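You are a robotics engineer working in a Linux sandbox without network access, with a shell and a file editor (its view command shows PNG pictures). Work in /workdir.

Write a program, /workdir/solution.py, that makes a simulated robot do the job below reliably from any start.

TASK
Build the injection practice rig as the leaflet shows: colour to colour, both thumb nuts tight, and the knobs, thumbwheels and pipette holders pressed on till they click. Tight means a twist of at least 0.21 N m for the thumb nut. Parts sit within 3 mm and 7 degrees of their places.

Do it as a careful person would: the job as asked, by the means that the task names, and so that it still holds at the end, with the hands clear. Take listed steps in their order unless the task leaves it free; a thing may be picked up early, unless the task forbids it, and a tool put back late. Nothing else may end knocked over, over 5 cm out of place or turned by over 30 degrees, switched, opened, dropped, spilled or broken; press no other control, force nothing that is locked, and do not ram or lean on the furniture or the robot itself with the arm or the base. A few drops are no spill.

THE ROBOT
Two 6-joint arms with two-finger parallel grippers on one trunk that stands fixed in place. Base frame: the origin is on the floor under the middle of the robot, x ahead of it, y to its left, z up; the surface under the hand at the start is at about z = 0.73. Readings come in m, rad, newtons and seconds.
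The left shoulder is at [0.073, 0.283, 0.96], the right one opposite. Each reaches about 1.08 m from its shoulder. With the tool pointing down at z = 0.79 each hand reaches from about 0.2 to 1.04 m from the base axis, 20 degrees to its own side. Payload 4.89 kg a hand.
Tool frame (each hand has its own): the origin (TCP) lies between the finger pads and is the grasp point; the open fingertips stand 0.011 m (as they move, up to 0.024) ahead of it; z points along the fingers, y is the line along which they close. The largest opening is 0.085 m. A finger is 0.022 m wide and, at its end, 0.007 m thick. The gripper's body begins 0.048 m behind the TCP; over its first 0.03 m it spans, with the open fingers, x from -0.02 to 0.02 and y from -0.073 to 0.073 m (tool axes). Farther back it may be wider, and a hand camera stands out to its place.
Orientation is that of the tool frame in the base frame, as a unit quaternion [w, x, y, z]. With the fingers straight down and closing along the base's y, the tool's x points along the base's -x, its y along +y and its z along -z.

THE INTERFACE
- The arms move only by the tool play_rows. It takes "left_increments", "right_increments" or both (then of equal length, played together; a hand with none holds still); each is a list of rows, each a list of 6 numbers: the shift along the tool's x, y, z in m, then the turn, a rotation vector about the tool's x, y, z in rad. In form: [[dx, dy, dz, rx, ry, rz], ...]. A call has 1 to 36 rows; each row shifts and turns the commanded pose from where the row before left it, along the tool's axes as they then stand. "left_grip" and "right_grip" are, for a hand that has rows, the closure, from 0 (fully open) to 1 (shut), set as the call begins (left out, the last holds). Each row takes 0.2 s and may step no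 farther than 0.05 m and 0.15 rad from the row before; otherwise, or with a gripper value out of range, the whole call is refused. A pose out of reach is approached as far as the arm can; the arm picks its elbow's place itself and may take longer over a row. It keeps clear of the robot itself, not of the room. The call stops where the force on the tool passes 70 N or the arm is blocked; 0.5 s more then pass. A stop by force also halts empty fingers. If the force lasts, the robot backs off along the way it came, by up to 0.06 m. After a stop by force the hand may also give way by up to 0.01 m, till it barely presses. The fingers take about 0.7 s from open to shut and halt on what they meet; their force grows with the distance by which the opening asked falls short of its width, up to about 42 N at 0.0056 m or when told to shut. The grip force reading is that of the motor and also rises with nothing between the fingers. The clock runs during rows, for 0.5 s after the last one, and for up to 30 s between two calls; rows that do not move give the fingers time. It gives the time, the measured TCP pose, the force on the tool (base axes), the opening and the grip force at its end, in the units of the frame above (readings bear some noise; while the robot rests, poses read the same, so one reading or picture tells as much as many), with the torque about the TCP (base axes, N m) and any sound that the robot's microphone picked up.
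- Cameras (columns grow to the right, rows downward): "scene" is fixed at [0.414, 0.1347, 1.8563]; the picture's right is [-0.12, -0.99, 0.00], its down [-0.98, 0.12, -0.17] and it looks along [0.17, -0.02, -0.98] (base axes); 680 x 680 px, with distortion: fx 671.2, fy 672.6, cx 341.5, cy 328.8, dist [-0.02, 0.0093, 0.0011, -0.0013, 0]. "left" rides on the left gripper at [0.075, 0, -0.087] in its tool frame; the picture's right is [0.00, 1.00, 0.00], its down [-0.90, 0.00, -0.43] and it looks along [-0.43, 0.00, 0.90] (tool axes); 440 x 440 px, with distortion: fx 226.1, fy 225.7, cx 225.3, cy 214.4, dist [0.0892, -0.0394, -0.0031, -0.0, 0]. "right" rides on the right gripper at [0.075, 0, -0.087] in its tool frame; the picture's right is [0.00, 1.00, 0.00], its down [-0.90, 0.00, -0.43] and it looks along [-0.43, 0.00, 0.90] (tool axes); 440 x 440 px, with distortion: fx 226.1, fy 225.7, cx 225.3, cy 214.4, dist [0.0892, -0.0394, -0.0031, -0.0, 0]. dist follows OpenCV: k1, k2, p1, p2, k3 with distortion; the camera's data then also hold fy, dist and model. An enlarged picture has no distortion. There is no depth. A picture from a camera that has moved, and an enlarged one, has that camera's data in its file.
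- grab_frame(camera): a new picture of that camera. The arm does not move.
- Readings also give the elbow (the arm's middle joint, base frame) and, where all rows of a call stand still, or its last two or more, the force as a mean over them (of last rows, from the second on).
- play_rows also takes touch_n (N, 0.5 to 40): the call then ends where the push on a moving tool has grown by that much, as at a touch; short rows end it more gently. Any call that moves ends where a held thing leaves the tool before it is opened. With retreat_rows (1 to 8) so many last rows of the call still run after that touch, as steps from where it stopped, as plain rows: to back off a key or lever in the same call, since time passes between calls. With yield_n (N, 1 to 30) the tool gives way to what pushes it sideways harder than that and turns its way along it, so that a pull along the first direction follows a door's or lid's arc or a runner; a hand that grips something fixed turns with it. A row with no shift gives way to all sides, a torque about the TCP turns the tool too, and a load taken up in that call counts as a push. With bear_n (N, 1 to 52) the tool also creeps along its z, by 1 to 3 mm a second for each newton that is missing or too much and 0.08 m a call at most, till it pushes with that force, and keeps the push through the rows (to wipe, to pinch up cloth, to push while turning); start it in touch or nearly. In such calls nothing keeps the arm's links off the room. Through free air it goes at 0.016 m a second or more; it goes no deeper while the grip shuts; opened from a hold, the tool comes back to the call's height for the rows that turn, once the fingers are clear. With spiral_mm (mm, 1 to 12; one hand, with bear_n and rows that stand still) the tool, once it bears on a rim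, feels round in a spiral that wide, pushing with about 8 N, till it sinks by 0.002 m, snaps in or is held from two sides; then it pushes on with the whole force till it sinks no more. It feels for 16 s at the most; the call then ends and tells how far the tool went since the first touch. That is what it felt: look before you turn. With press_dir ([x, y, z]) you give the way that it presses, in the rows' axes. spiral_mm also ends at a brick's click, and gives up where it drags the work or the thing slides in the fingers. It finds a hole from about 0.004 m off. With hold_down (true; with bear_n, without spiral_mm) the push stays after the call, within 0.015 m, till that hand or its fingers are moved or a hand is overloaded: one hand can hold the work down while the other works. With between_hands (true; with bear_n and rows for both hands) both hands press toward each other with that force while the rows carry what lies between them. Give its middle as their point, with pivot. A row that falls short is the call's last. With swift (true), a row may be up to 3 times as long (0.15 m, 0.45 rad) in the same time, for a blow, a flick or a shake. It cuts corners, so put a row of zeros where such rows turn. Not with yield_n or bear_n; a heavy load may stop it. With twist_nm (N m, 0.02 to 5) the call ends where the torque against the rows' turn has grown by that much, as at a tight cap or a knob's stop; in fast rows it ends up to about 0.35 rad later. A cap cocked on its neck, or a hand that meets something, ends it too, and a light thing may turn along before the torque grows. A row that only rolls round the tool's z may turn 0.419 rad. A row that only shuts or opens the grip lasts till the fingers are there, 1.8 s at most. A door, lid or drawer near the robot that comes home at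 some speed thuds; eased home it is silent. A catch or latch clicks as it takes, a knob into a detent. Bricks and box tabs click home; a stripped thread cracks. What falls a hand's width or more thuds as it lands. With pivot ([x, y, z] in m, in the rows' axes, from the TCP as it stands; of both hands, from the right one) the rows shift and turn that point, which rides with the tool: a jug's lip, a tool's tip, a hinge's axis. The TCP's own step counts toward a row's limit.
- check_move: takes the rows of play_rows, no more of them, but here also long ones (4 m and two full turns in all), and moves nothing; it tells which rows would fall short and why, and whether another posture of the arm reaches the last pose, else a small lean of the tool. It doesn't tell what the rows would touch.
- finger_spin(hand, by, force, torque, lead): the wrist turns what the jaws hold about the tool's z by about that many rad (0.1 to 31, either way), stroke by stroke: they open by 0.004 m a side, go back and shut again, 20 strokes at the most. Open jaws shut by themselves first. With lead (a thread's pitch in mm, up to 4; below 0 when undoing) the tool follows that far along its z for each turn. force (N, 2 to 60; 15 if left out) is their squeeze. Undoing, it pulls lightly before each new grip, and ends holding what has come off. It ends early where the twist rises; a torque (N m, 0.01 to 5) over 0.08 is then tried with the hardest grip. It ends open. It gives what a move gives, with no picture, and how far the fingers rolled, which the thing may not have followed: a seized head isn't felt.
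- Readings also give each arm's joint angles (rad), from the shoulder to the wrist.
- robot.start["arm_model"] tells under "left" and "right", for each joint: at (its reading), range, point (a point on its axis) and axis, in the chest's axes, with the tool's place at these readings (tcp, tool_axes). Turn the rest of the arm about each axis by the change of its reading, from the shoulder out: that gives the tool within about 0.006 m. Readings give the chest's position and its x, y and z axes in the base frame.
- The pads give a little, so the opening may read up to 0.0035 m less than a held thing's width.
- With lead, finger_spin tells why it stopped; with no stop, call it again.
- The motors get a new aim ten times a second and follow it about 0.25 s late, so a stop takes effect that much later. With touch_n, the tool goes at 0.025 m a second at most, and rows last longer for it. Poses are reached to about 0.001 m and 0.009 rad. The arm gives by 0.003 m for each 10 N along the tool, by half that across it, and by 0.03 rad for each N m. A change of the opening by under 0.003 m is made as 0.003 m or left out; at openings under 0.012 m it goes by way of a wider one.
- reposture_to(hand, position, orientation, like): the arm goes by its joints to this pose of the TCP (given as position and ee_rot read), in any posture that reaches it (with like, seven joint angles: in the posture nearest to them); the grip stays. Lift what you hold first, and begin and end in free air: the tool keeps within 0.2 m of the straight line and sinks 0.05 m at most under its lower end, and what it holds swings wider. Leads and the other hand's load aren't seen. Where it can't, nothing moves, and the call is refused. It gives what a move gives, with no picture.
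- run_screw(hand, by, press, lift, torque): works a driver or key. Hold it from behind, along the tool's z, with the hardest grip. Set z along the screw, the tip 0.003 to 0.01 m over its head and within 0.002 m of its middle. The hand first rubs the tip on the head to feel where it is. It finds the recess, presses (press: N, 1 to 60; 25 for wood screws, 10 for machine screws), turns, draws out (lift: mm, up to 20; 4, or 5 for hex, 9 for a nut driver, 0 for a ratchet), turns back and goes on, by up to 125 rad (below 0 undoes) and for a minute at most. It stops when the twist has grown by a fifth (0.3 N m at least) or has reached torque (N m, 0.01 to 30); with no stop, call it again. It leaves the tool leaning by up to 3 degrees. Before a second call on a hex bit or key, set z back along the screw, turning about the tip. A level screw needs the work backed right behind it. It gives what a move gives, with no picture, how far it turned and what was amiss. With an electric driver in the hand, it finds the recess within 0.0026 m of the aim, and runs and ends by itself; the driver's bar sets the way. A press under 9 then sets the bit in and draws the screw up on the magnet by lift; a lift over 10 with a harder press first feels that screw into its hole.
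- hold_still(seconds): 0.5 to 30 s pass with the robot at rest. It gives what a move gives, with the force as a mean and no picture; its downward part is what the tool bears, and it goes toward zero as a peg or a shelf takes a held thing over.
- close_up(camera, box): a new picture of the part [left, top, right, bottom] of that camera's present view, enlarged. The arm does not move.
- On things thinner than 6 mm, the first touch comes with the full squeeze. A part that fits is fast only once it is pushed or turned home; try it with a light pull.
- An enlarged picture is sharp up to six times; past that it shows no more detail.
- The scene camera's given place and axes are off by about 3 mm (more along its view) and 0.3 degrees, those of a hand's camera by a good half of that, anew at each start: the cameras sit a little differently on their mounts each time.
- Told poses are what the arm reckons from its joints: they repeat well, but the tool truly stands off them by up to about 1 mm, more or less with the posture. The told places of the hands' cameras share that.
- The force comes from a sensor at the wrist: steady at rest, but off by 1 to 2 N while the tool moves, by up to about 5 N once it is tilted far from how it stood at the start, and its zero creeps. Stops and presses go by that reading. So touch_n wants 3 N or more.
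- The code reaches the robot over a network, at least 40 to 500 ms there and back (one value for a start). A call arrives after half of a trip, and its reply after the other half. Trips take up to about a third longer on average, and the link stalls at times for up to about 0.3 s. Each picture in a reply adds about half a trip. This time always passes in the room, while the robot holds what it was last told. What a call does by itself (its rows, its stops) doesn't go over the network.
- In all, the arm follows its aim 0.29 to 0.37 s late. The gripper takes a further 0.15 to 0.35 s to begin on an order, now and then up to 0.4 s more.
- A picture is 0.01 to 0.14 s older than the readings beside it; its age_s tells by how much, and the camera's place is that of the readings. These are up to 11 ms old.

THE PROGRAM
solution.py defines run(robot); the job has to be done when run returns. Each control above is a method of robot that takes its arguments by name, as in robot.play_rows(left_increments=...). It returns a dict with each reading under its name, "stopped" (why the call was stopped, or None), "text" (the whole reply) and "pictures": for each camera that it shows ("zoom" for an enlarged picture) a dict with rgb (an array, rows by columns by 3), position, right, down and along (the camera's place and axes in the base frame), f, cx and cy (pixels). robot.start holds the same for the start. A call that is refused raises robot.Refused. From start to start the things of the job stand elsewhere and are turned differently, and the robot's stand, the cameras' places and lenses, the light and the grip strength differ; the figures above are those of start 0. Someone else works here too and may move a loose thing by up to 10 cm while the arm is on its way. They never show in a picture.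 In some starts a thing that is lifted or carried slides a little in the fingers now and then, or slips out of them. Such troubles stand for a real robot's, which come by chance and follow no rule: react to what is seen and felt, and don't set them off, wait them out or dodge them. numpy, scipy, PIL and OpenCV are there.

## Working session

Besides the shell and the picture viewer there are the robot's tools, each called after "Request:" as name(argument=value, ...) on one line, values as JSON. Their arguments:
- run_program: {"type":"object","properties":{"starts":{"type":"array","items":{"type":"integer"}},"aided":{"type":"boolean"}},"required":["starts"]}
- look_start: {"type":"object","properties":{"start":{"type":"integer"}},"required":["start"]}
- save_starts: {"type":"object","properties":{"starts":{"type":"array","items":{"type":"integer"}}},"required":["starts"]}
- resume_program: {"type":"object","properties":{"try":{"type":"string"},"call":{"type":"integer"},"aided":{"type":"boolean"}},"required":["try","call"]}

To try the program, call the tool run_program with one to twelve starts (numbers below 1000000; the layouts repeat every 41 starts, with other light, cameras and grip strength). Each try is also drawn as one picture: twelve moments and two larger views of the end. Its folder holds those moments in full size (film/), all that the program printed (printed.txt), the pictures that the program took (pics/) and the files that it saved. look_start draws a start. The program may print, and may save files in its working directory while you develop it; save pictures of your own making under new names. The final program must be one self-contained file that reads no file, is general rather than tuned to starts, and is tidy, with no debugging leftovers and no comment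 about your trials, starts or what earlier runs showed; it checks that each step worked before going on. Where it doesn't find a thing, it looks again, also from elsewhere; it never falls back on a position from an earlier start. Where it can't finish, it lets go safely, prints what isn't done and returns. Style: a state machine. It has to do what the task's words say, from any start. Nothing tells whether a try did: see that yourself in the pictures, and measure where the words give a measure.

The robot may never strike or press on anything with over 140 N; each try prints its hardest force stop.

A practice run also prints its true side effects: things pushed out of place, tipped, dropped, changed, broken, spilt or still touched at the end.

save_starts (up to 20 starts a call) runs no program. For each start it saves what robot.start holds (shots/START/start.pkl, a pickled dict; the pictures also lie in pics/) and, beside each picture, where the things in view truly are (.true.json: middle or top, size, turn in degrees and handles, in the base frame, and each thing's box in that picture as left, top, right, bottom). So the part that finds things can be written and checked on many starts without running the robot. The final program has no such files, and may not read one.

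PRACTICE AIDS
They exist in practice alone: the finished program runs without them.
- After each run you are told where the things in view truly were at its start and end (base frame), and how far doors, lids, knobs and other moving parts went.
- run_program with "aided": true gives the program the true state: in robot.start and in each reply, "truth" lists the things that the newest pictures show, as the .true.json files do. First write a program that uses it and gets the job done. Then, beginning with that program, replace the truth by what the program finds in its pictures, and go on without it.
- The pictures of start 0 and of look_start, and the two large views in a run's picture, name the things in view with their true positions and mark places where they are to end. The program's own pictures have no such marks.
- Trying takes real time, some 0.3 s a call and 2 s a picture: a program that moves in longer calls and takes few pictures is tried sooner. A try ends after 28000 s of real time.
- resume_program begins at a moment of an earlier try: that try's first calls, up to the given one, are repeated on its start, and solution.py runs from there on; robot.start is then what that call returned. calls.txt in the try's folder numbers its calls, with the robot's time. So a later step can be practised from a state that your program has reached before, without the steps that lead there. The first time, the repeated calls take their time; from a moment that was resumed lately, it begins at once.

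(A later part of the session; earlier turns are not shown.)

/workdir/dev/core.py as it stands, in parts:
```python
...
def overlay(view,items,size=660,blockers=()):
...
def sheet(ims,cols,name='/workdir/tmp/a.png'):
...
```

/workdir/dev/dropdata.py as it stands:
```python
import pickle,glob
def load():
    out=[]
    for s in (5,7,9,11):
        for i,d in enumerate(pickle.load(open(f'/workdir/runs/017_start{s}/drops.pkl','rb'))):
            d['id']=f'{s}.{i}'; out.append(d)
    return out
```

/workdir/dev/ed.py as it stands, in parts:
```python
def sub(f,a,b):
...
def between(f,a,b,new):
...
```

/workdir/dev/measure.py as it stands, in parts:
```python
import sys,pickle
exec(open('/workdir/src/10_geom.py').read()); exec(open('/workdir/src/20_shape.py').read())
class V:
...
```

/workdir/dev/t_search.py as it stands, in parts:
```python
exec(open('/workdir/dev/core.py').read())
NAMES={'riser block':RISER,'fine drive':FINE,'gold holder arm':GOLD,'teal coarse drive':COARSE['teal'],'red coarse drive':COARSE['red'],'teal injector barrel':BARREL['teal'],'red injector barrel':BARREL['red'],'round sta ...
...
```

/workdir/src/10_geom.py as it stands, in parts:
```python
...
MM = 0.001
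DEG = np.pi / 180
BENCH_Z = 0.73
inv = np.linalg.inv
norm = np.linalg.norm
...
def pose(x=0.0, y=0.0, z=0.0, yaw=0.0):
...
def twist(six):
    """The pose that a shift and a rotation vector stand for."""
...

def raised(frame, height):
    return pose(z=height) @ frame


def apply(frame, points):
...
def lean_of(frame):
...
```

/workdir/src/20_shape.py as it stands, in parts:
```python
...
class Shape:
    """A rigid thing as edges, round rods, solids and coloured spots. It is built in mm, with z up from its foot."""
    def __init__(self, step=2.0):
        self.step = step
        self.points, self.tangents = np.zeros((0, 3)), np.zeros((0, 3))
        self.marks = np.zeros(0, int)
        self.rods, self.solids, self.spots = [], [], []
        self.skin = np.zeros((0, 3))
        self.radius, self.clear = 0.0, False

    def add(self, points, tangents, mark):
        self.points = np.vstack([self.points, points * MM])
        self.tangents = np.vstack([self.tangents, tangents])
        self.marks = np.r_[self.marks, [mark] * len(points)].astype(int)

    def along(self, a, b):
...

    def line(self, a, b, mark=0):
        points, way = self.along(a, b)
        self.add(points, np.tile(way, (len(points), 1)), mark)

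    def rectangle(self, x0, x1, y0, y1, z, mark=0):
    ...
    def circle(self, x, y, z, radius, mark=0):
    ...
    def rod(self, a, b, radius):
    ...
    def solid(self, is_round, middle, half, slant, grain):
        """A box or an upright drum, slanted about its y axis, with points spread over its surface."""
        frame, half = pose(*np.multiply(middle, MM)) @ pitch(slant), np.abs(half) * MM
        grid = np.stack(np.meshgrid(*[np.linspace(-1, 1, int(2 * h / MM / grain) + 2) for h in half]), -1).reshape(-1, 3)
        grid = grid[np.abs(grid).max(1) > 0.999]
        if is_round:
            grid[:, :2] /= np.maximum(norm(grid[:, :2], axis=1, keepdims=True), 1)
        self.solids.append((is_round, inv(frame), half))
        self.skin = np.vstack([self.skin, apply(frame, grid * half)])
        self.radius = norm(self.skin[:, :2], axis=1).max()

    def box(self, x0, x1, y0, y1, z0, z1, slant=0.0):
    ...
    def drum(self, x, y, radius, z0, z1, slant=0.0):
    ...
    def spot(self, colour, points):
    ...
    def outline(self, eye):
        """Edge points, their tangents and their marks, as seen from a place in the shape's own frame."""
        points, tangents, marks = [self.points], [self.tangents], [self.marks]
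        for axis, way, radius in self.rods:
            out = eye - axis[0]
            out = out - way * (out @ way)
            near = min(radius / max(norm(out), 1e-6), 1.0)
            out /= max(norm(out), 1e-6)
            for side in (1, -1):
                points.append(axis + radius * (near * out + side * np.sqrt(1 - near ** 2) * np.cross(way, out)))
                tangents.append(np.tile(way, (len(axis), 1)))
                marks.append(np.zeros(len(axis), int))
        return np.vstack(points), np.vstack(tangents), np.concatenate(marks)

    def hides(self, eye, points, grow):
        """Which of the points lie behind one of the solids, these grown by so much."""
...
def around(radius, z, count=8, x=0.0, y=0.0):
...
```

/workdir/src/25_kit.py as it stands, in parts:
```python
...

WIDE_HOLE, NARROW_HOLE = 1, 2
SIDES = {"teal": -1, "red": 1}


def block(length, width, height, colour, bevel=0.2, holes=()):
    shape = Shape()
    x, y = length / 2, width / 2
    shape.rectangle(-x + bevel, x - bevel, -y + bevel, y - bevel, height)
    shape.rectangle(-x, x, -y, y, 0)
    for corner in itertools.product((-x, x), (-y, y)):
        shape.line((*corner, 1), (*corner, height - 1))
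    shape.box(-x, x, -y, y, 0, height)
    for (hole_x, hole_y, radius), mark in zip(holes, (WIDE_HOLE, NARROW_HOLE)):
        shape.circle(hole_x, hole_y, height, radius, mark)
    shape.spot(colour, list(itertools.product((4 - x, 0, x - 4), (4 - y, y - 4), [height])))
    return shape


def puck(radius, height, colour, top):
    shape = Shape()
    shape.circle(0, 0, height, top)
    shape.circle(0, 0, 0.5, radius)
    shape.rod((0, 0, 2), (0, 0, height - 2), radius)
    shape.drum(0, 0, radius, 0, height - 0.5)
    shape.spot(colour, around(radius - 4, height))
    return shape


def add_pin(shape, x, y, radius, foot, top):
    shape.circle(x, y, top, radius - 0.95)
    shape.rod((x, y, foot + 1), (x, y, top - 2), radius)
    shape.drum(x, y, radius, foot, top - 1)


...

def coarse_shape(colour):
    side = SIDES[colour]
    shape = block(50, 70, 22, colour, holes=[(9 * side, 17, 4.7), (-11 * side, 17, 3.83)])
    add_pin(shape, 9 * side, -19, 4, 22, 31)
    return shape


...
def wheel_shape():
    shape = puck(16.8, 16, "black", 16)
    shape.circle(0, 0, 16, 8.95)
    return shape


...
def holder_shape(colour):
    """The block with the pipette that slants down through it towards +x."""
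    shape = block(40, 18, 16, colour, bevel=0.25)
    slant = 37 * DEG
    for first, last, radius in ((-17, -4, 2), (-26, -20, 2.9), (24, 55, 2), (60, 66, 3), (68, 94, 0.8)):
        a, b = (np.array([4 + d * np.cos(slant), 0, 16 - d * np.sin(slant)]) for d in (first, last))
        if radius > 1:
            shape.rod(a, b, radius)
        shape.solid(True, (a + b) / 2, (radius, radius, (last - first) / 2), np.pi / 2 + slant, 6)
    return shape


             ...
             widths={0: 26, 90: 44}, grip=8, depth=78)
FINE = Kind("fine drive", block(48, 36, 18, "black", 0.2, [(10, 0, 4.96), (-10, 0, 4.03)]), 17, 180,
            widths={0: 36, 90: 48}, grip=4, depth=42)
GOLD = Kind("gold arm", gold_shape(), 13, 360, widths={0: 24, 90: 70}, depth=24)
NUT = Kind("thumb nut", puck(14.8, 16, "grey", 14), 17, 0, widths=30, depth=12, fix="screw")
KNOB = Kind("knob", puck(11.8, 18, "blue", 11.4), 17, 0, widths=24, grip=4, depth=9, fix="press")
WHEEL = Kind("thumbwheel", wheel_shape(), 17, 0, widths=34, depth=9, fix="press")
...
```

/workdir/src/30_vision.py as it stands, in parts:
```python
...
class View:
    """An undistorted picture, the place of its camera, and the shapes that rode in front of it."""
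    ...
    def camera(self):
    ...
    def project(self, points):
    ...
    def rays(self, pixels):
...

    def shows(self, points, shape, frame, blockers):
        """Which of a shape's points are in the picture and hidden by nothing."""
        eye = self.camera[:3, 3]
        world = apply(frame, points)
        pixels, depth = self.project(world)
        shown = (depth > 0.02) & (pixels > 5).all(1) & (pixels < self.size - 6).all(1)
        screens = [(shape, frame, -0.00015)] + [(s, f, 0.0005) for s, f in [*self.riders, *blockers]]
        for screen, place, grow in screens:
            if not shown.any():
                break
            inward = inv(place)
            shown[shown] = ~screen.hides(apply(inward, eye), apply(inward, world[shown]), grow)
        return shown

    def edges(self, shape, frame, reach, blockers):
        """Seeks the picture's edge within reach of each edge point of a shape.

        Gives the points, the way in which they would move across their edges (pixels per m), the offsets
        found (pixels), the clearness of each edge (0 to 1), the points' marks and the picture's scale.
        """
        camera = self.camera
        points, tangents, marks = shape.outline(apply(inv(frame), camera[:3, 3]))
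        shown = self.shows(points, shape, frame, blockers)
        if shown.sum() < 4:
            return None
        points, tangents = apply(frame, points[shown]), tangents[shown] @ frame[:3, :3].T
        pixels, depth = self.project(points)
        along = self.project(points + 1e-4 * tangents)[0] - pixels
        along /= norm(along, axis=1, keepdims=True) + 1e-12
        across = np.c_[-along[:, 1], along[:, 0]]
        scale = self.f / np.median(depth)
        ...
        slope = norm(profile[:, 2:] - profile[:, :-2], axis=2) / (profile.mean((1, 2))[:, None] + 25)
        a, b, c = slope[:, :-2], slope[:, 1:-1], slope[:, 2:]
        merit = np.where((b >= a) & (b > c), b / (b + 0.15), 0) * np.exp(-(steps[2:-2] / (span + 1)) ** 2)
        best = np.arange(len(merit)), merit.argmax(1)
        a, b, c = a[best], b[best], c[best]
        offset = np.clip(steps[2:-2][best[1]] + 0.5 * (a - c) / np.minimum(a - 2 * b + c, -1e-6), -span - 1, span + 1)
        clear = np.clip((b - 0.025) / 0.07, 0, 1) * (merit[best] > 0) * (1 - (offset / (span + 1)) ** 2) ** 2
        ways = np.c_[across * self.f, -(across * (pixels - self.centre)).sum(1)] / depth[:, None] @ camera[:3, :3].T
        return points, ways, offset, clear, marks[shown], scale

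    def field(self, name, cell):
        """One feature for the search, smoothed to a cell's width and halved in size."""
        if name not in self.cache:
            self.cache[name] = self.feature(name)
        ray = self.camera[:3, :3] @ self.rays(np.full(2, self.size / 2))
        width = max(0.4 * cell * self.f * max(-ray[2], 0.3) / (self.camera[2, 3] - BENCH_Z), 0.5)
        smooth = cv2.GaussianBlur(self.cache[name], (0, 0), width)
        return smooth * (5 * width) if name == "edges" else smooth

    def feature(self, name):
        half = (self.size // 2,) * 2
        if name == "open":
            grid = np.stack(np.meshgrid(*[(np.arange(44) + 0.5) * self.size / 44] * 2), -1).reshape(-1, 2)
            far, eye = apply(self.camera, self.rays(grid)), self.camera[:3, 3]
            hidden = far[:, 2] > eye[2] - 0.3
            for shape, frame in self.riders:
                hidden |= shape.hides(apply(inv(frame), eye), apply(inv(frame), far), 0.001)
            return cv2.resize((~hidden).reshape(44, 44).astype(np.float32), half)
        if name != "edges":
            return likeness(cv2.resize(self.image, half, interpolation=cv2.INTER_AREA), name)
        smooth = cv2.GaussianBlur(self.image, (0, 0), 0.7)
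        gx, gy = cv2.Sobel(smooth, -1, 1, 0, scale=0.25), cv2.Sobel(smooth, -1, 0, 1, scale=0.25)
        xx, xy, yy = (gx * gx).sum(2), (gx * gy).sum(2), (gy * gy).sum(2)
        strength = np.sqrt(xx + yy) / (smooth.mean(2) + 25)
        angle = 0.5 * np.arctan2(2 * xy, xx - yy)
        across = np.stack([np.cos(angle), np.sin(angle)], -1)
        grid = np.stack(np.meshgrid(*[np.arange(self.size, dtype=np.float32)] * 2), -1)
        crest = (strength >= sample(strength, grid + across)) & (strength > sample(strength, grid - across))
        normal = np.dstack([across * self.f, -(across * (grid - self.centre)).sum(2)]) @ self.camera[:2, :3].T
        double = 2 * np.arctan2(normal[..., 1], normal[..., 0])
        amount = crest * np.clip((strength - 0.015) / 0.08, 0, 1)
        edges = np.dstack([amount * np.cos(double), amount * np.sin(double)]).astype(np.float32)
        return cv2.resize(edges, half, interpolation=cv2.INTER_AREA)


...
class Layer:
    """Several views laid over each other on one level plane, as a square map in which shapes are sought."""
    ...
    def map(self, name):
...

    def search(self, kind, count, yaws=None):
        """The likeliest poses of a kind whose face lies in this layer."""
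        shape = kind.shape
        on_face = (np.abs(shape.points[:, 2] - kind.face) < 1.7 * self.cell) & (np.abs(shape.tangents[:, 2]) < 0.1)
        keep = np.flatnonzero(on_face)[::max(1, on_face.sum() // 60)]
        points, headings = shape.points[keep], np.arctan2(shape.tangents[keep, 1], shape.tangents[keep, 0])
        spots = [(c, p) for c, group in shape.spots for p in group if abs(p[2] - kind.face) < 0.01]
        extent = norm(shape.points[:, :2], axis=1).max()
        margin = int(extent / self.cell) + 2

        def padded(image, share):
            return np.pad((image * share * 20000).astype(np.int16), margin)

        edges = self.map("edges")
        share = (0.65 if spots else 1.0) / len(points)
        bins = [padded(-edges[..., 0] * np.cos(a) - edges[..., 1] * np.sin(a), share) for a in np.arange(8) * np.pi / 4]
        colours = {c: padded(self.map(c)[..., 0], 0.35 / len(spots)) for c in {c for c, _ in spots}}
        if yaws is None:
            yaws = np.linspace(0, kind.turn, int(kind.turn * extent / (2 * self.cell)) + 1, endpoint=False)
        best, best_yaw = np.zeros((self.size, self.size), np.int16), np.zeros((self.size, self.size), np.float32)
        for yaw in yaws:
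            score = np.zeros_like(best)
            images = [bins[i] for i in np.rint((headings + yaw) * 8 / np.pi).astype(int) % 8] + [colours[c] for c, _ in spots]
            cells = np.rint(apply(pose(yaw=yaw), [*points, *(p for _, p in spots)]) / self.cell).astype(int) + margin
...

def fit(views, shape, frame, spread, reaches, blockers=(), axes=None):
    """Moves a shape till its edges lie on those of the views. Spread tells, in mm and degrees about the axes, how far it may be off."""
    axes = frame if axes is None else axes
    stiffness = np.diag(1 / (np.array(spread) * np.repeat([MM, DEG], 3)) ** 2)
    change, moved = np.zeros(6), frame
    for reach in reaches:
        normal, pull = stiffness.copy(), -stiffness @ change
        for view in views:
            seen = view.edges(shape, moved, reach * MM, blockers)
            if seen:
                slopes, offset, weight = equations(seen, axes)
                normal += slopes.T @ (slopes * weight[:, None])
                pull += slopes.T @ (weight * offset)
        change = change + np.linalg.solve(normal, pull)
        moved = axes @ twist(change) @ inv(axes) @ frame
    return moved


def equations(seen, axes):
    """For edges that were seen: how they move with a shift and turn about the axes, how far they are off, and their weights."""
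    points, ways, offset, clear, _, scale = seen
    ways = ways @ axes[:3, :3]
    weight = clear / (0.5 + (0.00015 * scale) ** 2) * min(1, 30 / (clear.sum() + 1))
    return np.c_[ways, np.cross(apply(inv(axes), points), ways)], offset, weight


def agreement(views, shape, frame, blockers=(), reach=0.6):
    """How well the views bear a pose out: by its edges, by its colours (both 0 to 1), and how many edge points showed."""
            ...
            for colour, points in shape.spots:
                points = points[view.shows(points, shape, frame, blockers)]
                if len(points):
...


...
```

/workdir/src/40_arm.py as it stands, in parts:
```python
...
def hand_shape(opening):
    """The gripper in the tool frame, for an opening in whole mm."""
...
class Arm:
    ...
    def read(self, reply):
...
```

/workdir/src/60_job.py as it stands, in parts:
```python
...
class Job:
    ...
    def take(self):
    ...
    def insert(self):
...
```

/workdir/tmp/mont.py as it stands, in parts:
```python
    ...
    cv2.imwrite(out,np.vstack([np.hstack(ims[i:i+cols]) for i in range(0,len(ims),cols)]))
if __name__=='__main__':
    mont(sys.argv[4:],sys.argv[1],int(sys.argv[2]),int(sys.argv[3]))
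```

View /workdir/tmp/a.png

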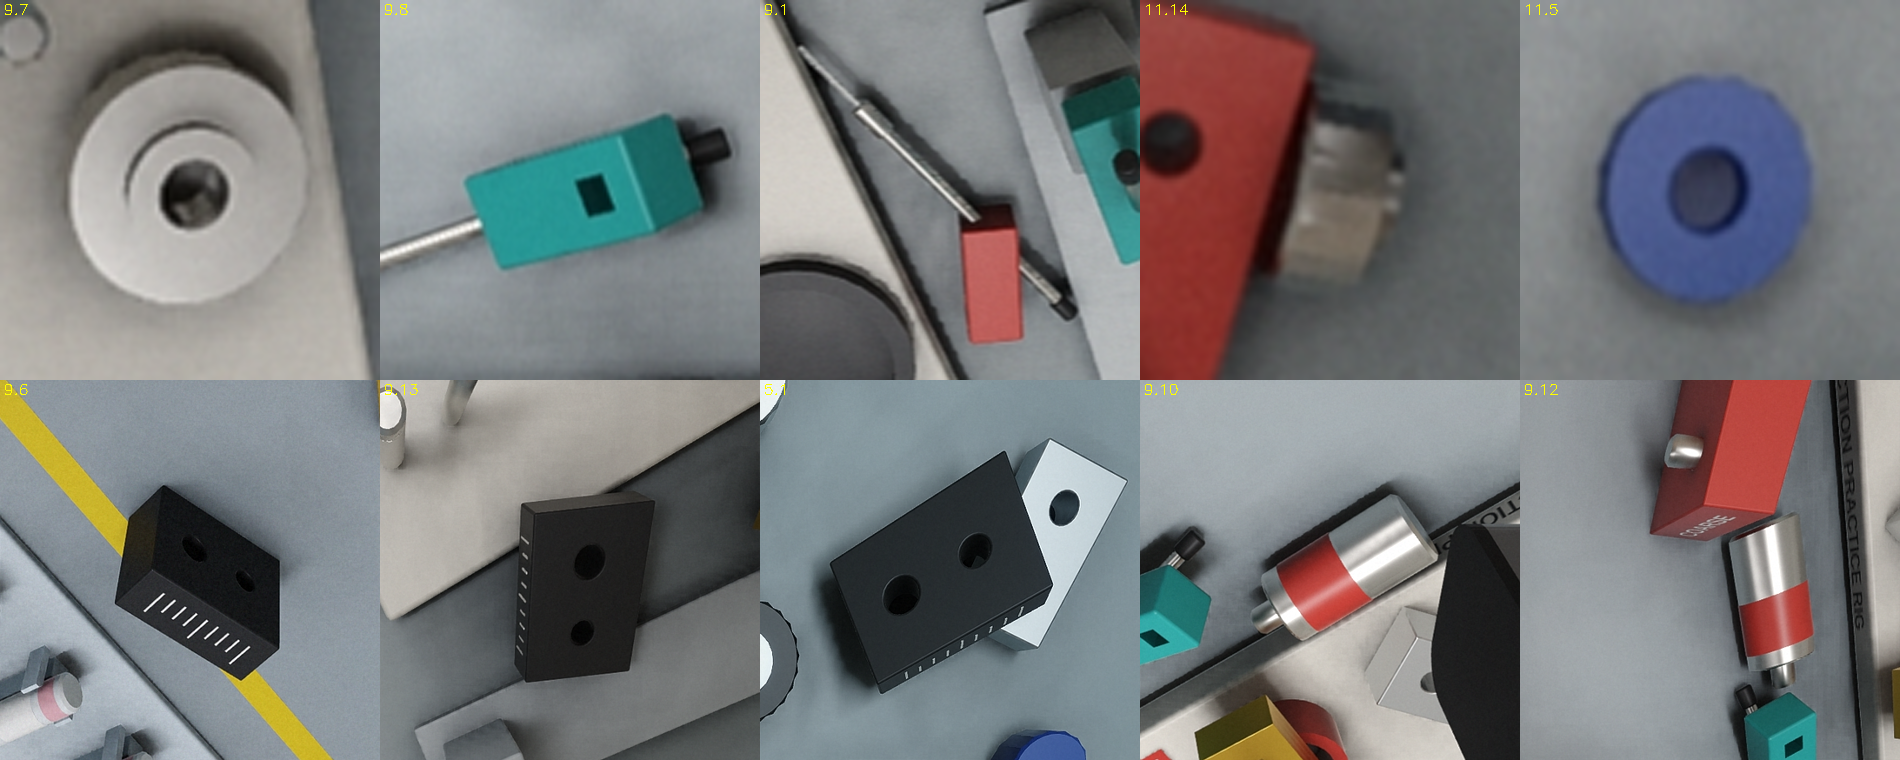

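```bash
cd /workdir && cp -r src tmp/src_v1 && python - <<'EOF'
import sys; sys.path.insert(0,'dev')
from ed import *
f='src/20_shape.py'
sub(f,'''        self.marks = np.zeros(0, int)
        self.rods, self.solids, self.spots = [], [], []
''','''        self.rods, self.solids, self.hulls, self.spots = [], [], [], []
''')
sub(f,'''    def add(self, points, tangents, mark):''','''    def add(self, points, tangents):''')
sub(f,'''        self.marks = np.r_[self.marks, [mark] * len(points)].astype(int)
''','')
s=open(f).read().replace(', mark=0','').replace(', mark)',')')
open(f,'w').write(s)
sub(f,'''        self.skin = np.vstack([self.skin, apply(frame, grid * half)])
''','''        self.hulls.append(apply(frame, grid * half))
        self.skin = np.vstack(self.hulls)
        self.middle = self.hulls[0].mean(0)
''')
sub(f,'''        self.skin = np.zeros((0, 3))
''','''        self.skin, self.middle = np.zeros((0, 3)), np.zeros(3)
''')
sub(f,'''        """Edge points, their tangents and their marks, as seen from a place in the shape's own frame."""
        points, tangents, marks = [self.points], [self.tangents], [self.marks]''','''        """Edge points and their tangents, as seen from a place in the shape's own frame."""
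        points, tangents = [self.points], [self.tangents]''')
sub(f,'''                marks.append(np.zeros(len(axis), int))
        return np.vstack(points), np.vstack(tangents), np.concatenate(marks)''','''        return np.vstack(points), np.vstack(tangents)''')
f='src/30_vision.py'
between(f,'    def shows(self','    def edges(self','''    def shows(self, points, blockers, own=()):
        """Which of the points are in the picture, and hidden neither by the blockers nor by their own shape."""
        eye = self.camera[:3, 3]
        pixels, depth = self.project(points)
        shown = (depth > 0.02) & (pixels > 5).all(1) & (pixels < self.size - 6).all(1)
        for screens, grow in ((own, -0.00015), (self.riders, 0.0005), (blockers, 0.0005)):
            for shape, frame in screens:
                if shown.any():
                    inward = inv(frame)
                    shown[shown] = ~shape.hides(apply(inward, eye), apply(inward, points[shown]), grow)
        return shown

''')
sub(f,'''(0 to 1), the points' marks and the picture's scale.''','''(0 to 1) and the picture's scale.''')
sub(f,'''        points, tangents, marks = shape.outline(apply(inv(frame), camera[:3, 3]))
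        shown = self.shows(points, shape, frame, blockers)''','''        points, tangents = shape.outline(apply(inv(frame), camera[:3, 3]))
        shown = self.shows(apply(frame, points), blockers, [(shape, frame)])''')
sub(f,'clear, marks[shown], scale','clear, scale')
sub(f,'offset, clear, _, scale = seen','offset, clear, scale = seen')
sub(f,'''                points = points[view.shows(points, shape, frame, blockers)]''','''                points = points[view.shows(apply(frame, points), blockers)]''')
f='src/25_kit.py'
sub(f,'WIDE_HOLE, NARROW_HOLE = 1, 2\n','')
between(f,'def block(','def add_pin(','''def block(length, width, height, colour, bevel=0.2, holes=()):
    shape = Shape()
    x, y = length / 2, width / 2
    for z, inset in ((0, 0), (height, bevel)):
        shape.rectangle(inset - x, x - inset, inset - y, y - inset, z)
        for hole_x, hole_y, radius in holes:
            shape.circle(hole_x, hole_y, z, radius)
    for corner in itertools.product((-x, x), (-y, y)):
        shape.line((*corner, 1), (*corner, height - 1))
    shape.box(-x, x, -y, y, 0, height)
    shape.spot(colour, list(itertools.product((4 - x, 0, x - 4), (4 - y, y - 4), [0.6 * height])))
    return shape


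def puck(radius, height, colour, top, foot=0.0, bore=0.0):
    shape = Shape()
    shape.circle(0, 0, height, top)
    shape.circle(0, 0, foot + 0.5, radius)
    if bore:
        shape.circle(0, 0, 0, bore)
    shape.rod((0, 0, foot + 2), (0, 0, height - 2), radius)
    shape.drum(0, 0, radius, foot, height - 0.5)
    shape.spot(colour, around(radius - 4, 0.6 * height))
    return shape


''')
sub(f,'''def coarse_shape(''','''def fine_shape():
    shape = block(48, 36, 18, "black", holes=[(10, 0, 4.96), (-10, 0, 4.03)])
    for x, y in itertools.product(range(-16, 17, 4), (-18, 18)):
        shape.line((x + 0.4, y, 13), (x + 0.4, y, 7 if x % 16 else 3))
    return shape


def nut_shape():
    shape = puck(14.8, 16, "grey", 14, foot=3, bore=4.3)
    shape.circle(0, 0, 0, 8)
    shape.drum(0, 0, 8, 0, 3)
    return shape


def coarse_shape(''')
sub(f,'puck(16.8, 16, "black", 16)','puck(16.8, 16, "black", 16, bore=4.5)')
sub(f,'''block(48, 36, 18, "black", 0.2, [(10, 0, 4.96), (-10, 0, 4.03)]), 17, 180,
            widths''','''fine_shape(), 17, 180, widths''')
sub(f,'puck(14.8, 16, "grey", 14), 17','nut_shape(), 17')
sub(f,'puck(11.8, 18, "blue", 11.4)','puck(11.8, 18, "blue", 11.4, bore=4.5)')
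sub(f,'''    slant = 37 * DEG
''','''    shape.rectangle(-13.5, -6.5, -3.5, 3.5, 0)
    slant = 37 * DEG
''')
sub('src/30_vision.py','abs(p[2] - kind.face) < 0.01]','abs(p[2] - kind.face) < 0.0105]')
sub('src/10_geom.py','''def raised(''','''def upended(up):
    """The shortest turn that makes this direction point up."""
    axis = np.array([up[1], -up[0] - 1e-9, 0])
    return twist([0, 0, 0, *(axis / norm(axis) * np.arctan2(norm(axis), up[2]))])


def about(point, turn):
    return pose(*point) @ turn @ pose(*-np.asarray(point))


def raised(''')
sub('src/30_vision.py','''def fit(views''','''class Pile:
    """Layers at all heights over one patch, and the relief of the known things on it: for a shape that may lie anyhow."""

    def __init__(self, views, shape, middle, half, known, cell=0.002):
        self.shape, self.cell = shape, cell
        self.margin = int(norm(shape.skin - shape.middle, axis=1).max() / cell) + 2
        self.count = 2 * int(half / cell) + 1
        half = (self.count // 2 + self.margin + 0.5) * cell
        self.ground = Layer(views, (*middle[:2], BENCH_Z), half, cell)
        self.relief = self.relief_of(known)
        self.colours = sorted({colour for colour, _ in shape.spots})
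        self.maps = np.zeros((int(0.15 / cell), 8 + len(self.colours), *self.relief.shape), np.int8)
        for level, maps in enumerate(self.maps):
            layer = Layer(views, (*middle[:2], BENCH_Z + level * cell), half, cell)
            maps[:] = 100 * np.array(layer.headings() + [layer.map(colour)[..., 0] for colour in self.colours])

    def relief_of(self, known):
        """The height, in cells, at which a thing would come to lie on each cell; it passes under what overhangs."""
        relief = np.zeros((self.ground.size,) * 2, np.int16)
        hulls = [(apply(frame, hull) - self.ground.corner) / self.cell for shape, frame in known for hull in shape.hulls]
        for hull in sorted(hulls, key=lambda h: h[:, 2].min()):
            outline = cv2.convexHull(np.rint(hull[:, :2]).astype(np.int32))
            top = cv2.fillConvexPoly(np.zeros_like(relief), outline, round(hull[:, 2].max()))
            np.maximum(relief, top, out=relief, where=relief > hull[:, 2].min() - 0.016 / self.cell)
        return relief

    def template(self, up):
        """With this direction of the shape up, from its middle: edges that show from above, their headings, and its underside."""
        shape, turn = self.shape, upended(up)[:3, :3]
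        eye = shape.middle + 0.3 * np.asarray(up)
        points, tangents = shape.outline(eye)
        keep = np.flatnonzero(~shape.hides(eye, points, -0.00015) & (np.abs(tangents @ up) < 0.75))
        keep = keep[np.linspace(0, len(keep) - 1, 48).astype(int)]
        tangents = tangents[keep] @ turn.T
        under = shape.skin[~shape.hides(2 * shape.middle - eye, shape.skin, -0.0005)]
        under = (under[::len(under) // 70 + 1] - shape.middle) @ turn.T
        under[:, :2] *= np.maximum(1 - self.cell / (norm(under[:, :2], axis=1, keepdims=True) + 1e-9), 0)
        return (points[keep] - shape.middle) @ turn.T, np.arctan2(tangents[:, 1], tangents[:, 0]), under

    def search(self, ups, turns=30, count=1, height=None):
        """For each direction that may be up and each turn, the likeliest places; its middle rests on the relief or is at a given height."""
        size, margin, cell = self.ground.size, self.margin, self.cell
        rows, columns = np.mgrid[:self.count, :self.count] + margin
        stride = self.maps[0].size
        flat = np.pad(self.maps.ravel(), (margin * stride, 2 * margin * stride))
        found = []
        for up in ups:
            points, headings, under = self.template(up)
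            spots = apply(upended(up), np.vstack([group for _, group in self.shape.spots]) - self.shape.middle)
            colours = [8 + self.colours.index(colour) for colour, group in self.shape.spots for _ in group]
            for yaw in np.arange(turns) * 2 * np.pi / turns:
                turn = pose(yaw=yaw)
                level = np.full(rows.shape, 0 if height is None else round((height - BENCH_Z) / cell), np.int16)
                for x, y, z in np.rint(apply(turn, under) / cell).astype(int).tolist() if height is None else ():
                    np.maximum(level, self.relief[y + margin:, x + margin:][:self.count, :self.count] - z, out=level)
                cells = (level.astype(int) * stride + (rows - margin) * size + columns - margin).ravel()
                channels = np.r_[np.rint((headings + yaw) * 8 / np.pi).astype(int) % 8, colours]
                starts = (np.rint(apply(turn, np.vstack([points, spots])) / cell).astype(int) + margin) @ (1, size, stride)
                votes = np.array([flat[start:].take(cells, mode="clip") for start in starts + channels * size ** 2])
                score = sum(share / len(part) * part.sum(0, np.int16) for share, part in zip((0.007, 0.003), np.split(votes, [len(points)])))
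                score = score.reshape(rows.shape)
                for _ in range(count):
                    y, x = np.unravel_index(score.argmax(), score.shape)
                    place = self.ground.corner + cell * np.array([x + margin, y + margin, level[y, x]])
                    found.append((score[y, x], pose(*place, yaw) @ upended(up) @ pose(*-self.shape.middle)))
                    cv2.circle(score, (int(x), int(y)), 8, 0, -1)
        return sorted(found, key=lambda f: -f[0])


def fit(views''')
sub('src/30_vision.py','''    def search(self, kind, count, yaws=None):''','''    def headings(self):
        """For each of eight headings, a map of how clearly an edge runs that way."""
        edges = self.map("edges")
        return [-edges[..., 0] * np.float32(np.cos(a)) - edges[..., 1] * np.float32(np.sin(a)) for a in np.arange(8) * np.pi / 4]

    def search(self, kind, count, yaws=None):''')
sub('src/30_vision.py','''        edges = self.map("edges")
        share =''','''        share =''')
sub('src/30_vision.py','''[padded(-edges[..., 0] * np.cos(a) - edges[..., 1] * np.sin(a), share) for a in np.arange(8) * np.pi / 4]''','''[padded(image, share) for image in self.headings()]''')
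between('src/30_vision.py','        if name not in self.cache:','    def feature(','''        if name not in self.cache:
            self.cache[name] = self.feature(name)
        if (name, cell) not in self.cache:
            ray = self.camera[:3, :3] @ self.rays(np.full(2, self.size / 2))
            width = max(0.4 * cell * self.f * max(-ray[2], 0.3) / (self.camera[2, 3] - BENCH_Z), 0.5)
            self.cache[name, cell] = cv2.GaussianBlur(self.cache[name], (0, 0), width) * np.float32(5 * width if name == "edges" else 1)
        return self.cache[name, cell]

''')
EOF
cat > dev/t_drop.py <<'EOF'
import sys; sys.path.insert(0,'/workdir/dev')
UPTO='50'; exec(open('/workdir/dev/core.py').read())
import dropdata,types
KINDS={k.name:k for v in list(globals().values()) for k in (v.values() if isinstance(v,dict) and v is not globals() else [v]) if isinstance(k,Kind)}
def mk(s): return View(s['pic'],types.SimpleNamespace(correction=s['corr']),[(hand_shape(round(s['opening']/MM)),s['tool'])])
def sphere(kind):
    out=[]
    for t in np.arange(0,181,15)*DEG:
        n=1 if kind.is_round else max(1,4*round(6*np.sin(t)))
        out+=[np.array([np.sin(t)*np.cos(a),np.sin(t)*np.sin(a),np.cos(t)]) for a in np.arange(n)*2*np.pi/n]
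    return out
def merit(views,shape,frame,bl,reach=0.7):
    e,c,n=agreement(views,shape,frame,bl,reach); return e*min(0.4+1.5*c,1)*n/(n+20)
def locate(kind,views,middle,half,known):
    shape=kind.shape; t0=time.time()
    pile=Pile(views,shape,middle,half,known); t1=time.time()
    found=pile.search(sphere(kind),count=2); t2=time.time()
    kept=[]
    for s,f in found:
        c=apply(f,shape.middle); near=[g for g,d,_ in kept if norm(c-d)<0.012]
        if len(near)<5 and all((f[:3,2]@g[:3,2] if kind.is_round else np.abs(np.diag(f[:3,:3].T@g[:3,:3])).min())<0.93 for g in near): kept.append((f,c,s))
        if len(kept)>=30: break
    def refine(f,re):
        c=apply(f,shape.middle); bl=[(s,g) for s,g in known if norm(g[:2,3]-c[:2])<s.radius+0.06]
        f=fit(views,shape,f,(3,3,3,10,10,10),re,bl,axes=pose(*c)); return merit(views,shape,f,bl),f
    res=sorted([(*refine(f,(3.5,2.5,2,1.3,1,0.8)),i,s) for i,(f,c,s) in enumerate(kept)],key=lambda r:-r[0])
    res+=[(*refine(r[1]@about(shape.middle,twist([0,0,0,*(np.pi*a)])),(3,2,1.3,1,0.8)),r[2],r[3]) for r in res[:3] for a in np.eye(3)]
    return sorted(res,key=lambda r:-r[0]),(t1-t0,t2-t1,time.time()-t2)
if __name__=='__main__':
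    D=dropdata.load(); sel=sys.argv[1:]
    try: P=pickle.load(open('/workdir/tmp/dropposes.pkl','rb'))
    except Exception: P={}
    ims=[]
    for d in D:
        if sel and not any(d['id']==s or (s.endswith('.') and d['id'].startswith(s)) for s in sel): continue
        kind=KINDS[d['kind']]; st,i=d['id'].split('.')
        known=[(KINDS[n].shape,f) for n,f,tag in d['state'] if tag is None]+[(KINDS[P[k][0]].shape,P[k][1]) for k in (f'{st}.{j}' for j in range(int(i))) if k in P and P[k][2]>0.62]
        views=[mk(s) for s in d['shots']]
        res,tm=locate(kind,views,d['p'],0.12,known)
        m,f,rank,s=res[0]; c=apply(f,kind.shape.middle); P[d['id']]=(kind.name,f,m)
        other=next((r for r in res if norm(apply(r[1],kind.shape.middle)-c)>0.025),(0,)); alt=next((r for r in res if r[1][:3,2]@f[:3,2]<0.9),(0,))
        w=d['where']
        print(f"{d['id']:6}{kind.name[:14]:15} m {m:.2f} rank {rank} s {s:.2f} other {other[0]:.2f} alt {alt[0]:.2f} z {(c[2]-BENCH_Z)*1000:.0f} lean {lean_of(f)/DEG:.0f}",f"true {w['tilt']} err {norm(c-w['centre'])*1000:.0f}" if w else '',np.round(tm,1),flush=True)
        v=max(views,key=lambda v:agreement([v],kind.shape,f)[2]); im=overlay(v,[(kind.shape,f)],880); p=v.project(c[None])[0][0]*2
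        im=cv2.getRectSubPix(im,(320,320),tuple(np.clip(p,0,879).tolist())); cv2.putText(im,f"{d['id']} {m:.2f}",(3,14),0,0.5,(0,255,255),1); ims.append(im)
    pickle.dump(P,open('/workdir/tmp/dropposes.pkl','wb')); sheet(ims,min(6,len(ims)))
EOF
python dev/t_drop.py
```

```text
5.0   red pipette ho  m 0.79 rank 0 s 0.71 other 0.52 alt 0.58 z 32 lean 22  [ 0.9 11.9  1.2]
5.1   fine drive      m 0.85 rank 0 s 0.70 other 0.35 alt 0.85 z 19 lean 158 true 21 err 1 [ 0.5 10.   1.2]
5.2   red barrel      m 0.62 rank 1 s 0.51 other 0.33 alt 0.55 z 11 lean 82 true 90 err 4 [0.6 0.9 0.9]
5.3   dish            m 0.85 rank 0 s 0.63 other 0.27 alt 0.63 z 21 lean 0 true 0 err 2 [0.4 0.7 1.3]
5.4   riser           m 0.63 rank 15 s 0.70 other 0.62 alt 0.62 z 36 lean 99 true 0 err 214 [ 0.5 12.4  0.7]
5.5   stage insert    m 0.79 rank 0 s 0.92 other 0.58 alt 0.58 z -4 lean 180  [0.5 0.9 1.1]
7.0   dish            m 0.87 rank 6 s 0.51 other 0.25 alt 0.60 z 13 lean 25 true 25 err 1 [0.5 0.6 1.2]
9.0   knob            m 0.69 rank 1 s 0.66 other 0.25 alt 0.61 z 29 lean 90  [0.5 0.8 0.7]
9.1   red pipette ho  m 0.76 rank 0 s 0.86 other 0.44 alt 0.66 z 9 lean 89  [ 1.  15.6  1.8]
9.2   gold arm        m 0.64 rank 0 s 0.57 other 0.39 alt 0.59 z 15 lean 6 true 4 err 2 [ 0.6 15.8  2.1]
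9.3   thumb nut       m 0.71 rank 1 s 0.81 other 0.61 alt 0.65 z 23 lean 178  [0.5 1.  1.6]
9.4   riser           m 0.75 rank 6 s 0.75 other 0.62 alt 0.70 z 23 lean 179 true 0 err 1 [ 0.5 14.2  1.1]
9.5   thumbwheel      m 0.79 rank 0 s 0.88 other 0.60 alt 0.60 z 25 lean 1  [0.5 1.  1.1]
9.6   fine drive      m 0.84 rank 0 s 0.83 other 0.41 alt 0.83 z 19 lean 89 true 90 err 1 [0.6 8.1 0.7]
9.7   teal pipette h  m 0.84 rank 0 s 0.75 other 0.60 alt 0.70 z 16 lean 152  [ 0.8 12.8  1.1]
9.8   gold arm        m 0.87 rank 0 s 0.77 other 0.43 alt 0.85 z 36 lean 180 true 0 err 4 [ 0.6 11.   1.8]
9.9   thumbwheel      m 0.82 rank 0 s 0.82 other 0.58 alt 0.58 z 24 lean 0 true 0 err 0 [0.5 0.8 1.4]
9.10  red barrel      m 0.79 rank 0 s 0.47 other 0.42 alt 0.49 z 11 lean 90 true 90 err 5 [0.6 0.9 1. ]
9.11  dish            m 0.82 rank 6 s 0.51 other 0.25 alt 0.44 z 28 lean 8 true 9 err 0 [0.4 0.5 1.5]
9.12  red coarse dri  m 0.84 rank 0 s 0.79 other 0.40 alt 0.80 z 25 lean 90 true 90 err 5 [ 0.6 14.4  1.6]
9.13  fine drive      m 0.86 rank 9 s 0.60 other 0.57 alt 0.85 z 21 lean 167 true 168 err 0 [ 0.5 14.3  1.4]
11.0  knob            m 0.45 rank 6 s 0.43 other 0.38 alt 0.34 z 15 lean 25  [0.5 0.7 1. ]
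11.1  red barrel      m 0.66 rank 1 s 0.56 other 0.55 alt 0.57 z 3 lean 93  [0.6 1.  0.6]
11.2  red pipette ho  m 0.72 rank 0 s 0.68 other 0.40 alt 0.56 z 32 lean 24  [ 0.9 13.4  1.4]
11.3  dish            m 0.87 rank 0 s 0.62 other 0.24 alt 0.56 z 6 lean 2  [0.5 0.6 1.3]
11.4  fine drive      m 0.86 rank 21 s 0.50 other 0.40 alt 0.85 z 25 lean 1  [ 0.5 11.1  1.5]
11.5  gold arm        m 0.88 rank 1 s 0.64 other 0.54 alt 0.81 z 27 lean 172  [ 0.6 12.   1.4]
11.6  teal pipette h  m 0.75 rank 0 s 0.77 other 0.50 alt 0.71 z 26 lean 176  [0.8 8.6 1.4]
11.7  knob            m 0.80 rank 0 s 0.91 other 0.71 alt 0.71 z 9 lean 2  [0.5 0.6 0.4]
11.8  thumb nut       m 0.48 rank 15 s 0.60 other 0.39 alt 0.48 z 41 lean 111  [0.5 0.8 1.5]
11.9  riser           m 0.80 rank 23 s 0.67 other 0.63 alt 0.79 z 16 lean 155  [ 0.6 13.8  1. ]
11.10 fine drive      m 0.83 rank 0 s 0.76 other 0.57 alt 0.82 z 9 lean 1  [ 0.6 11.3  0.9]
11.11 stage insert    m 0.71 rank 0 s 0.93 other 0.65 alt 0.65 z 5 lean 177  [0.6 0.9 1. ]
11.12 thumbwheel      m 0.57 rank 0 s 0.63 other 0.49 alt 0.49 z 32 lean 81  [0.5 0.8 1.1]
11.13 teal barrel     m 0.65 rank 2 s 0.55 other 0.43 alt 0.57 z 9 lean 87  [0.6 1.  1.3]
11.14 gold arm        m 0.89 rank 1 s 0.55 other 0.41 alt 0.87 z 23 lean 152  [ 0.6 10.6  1.6]
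```

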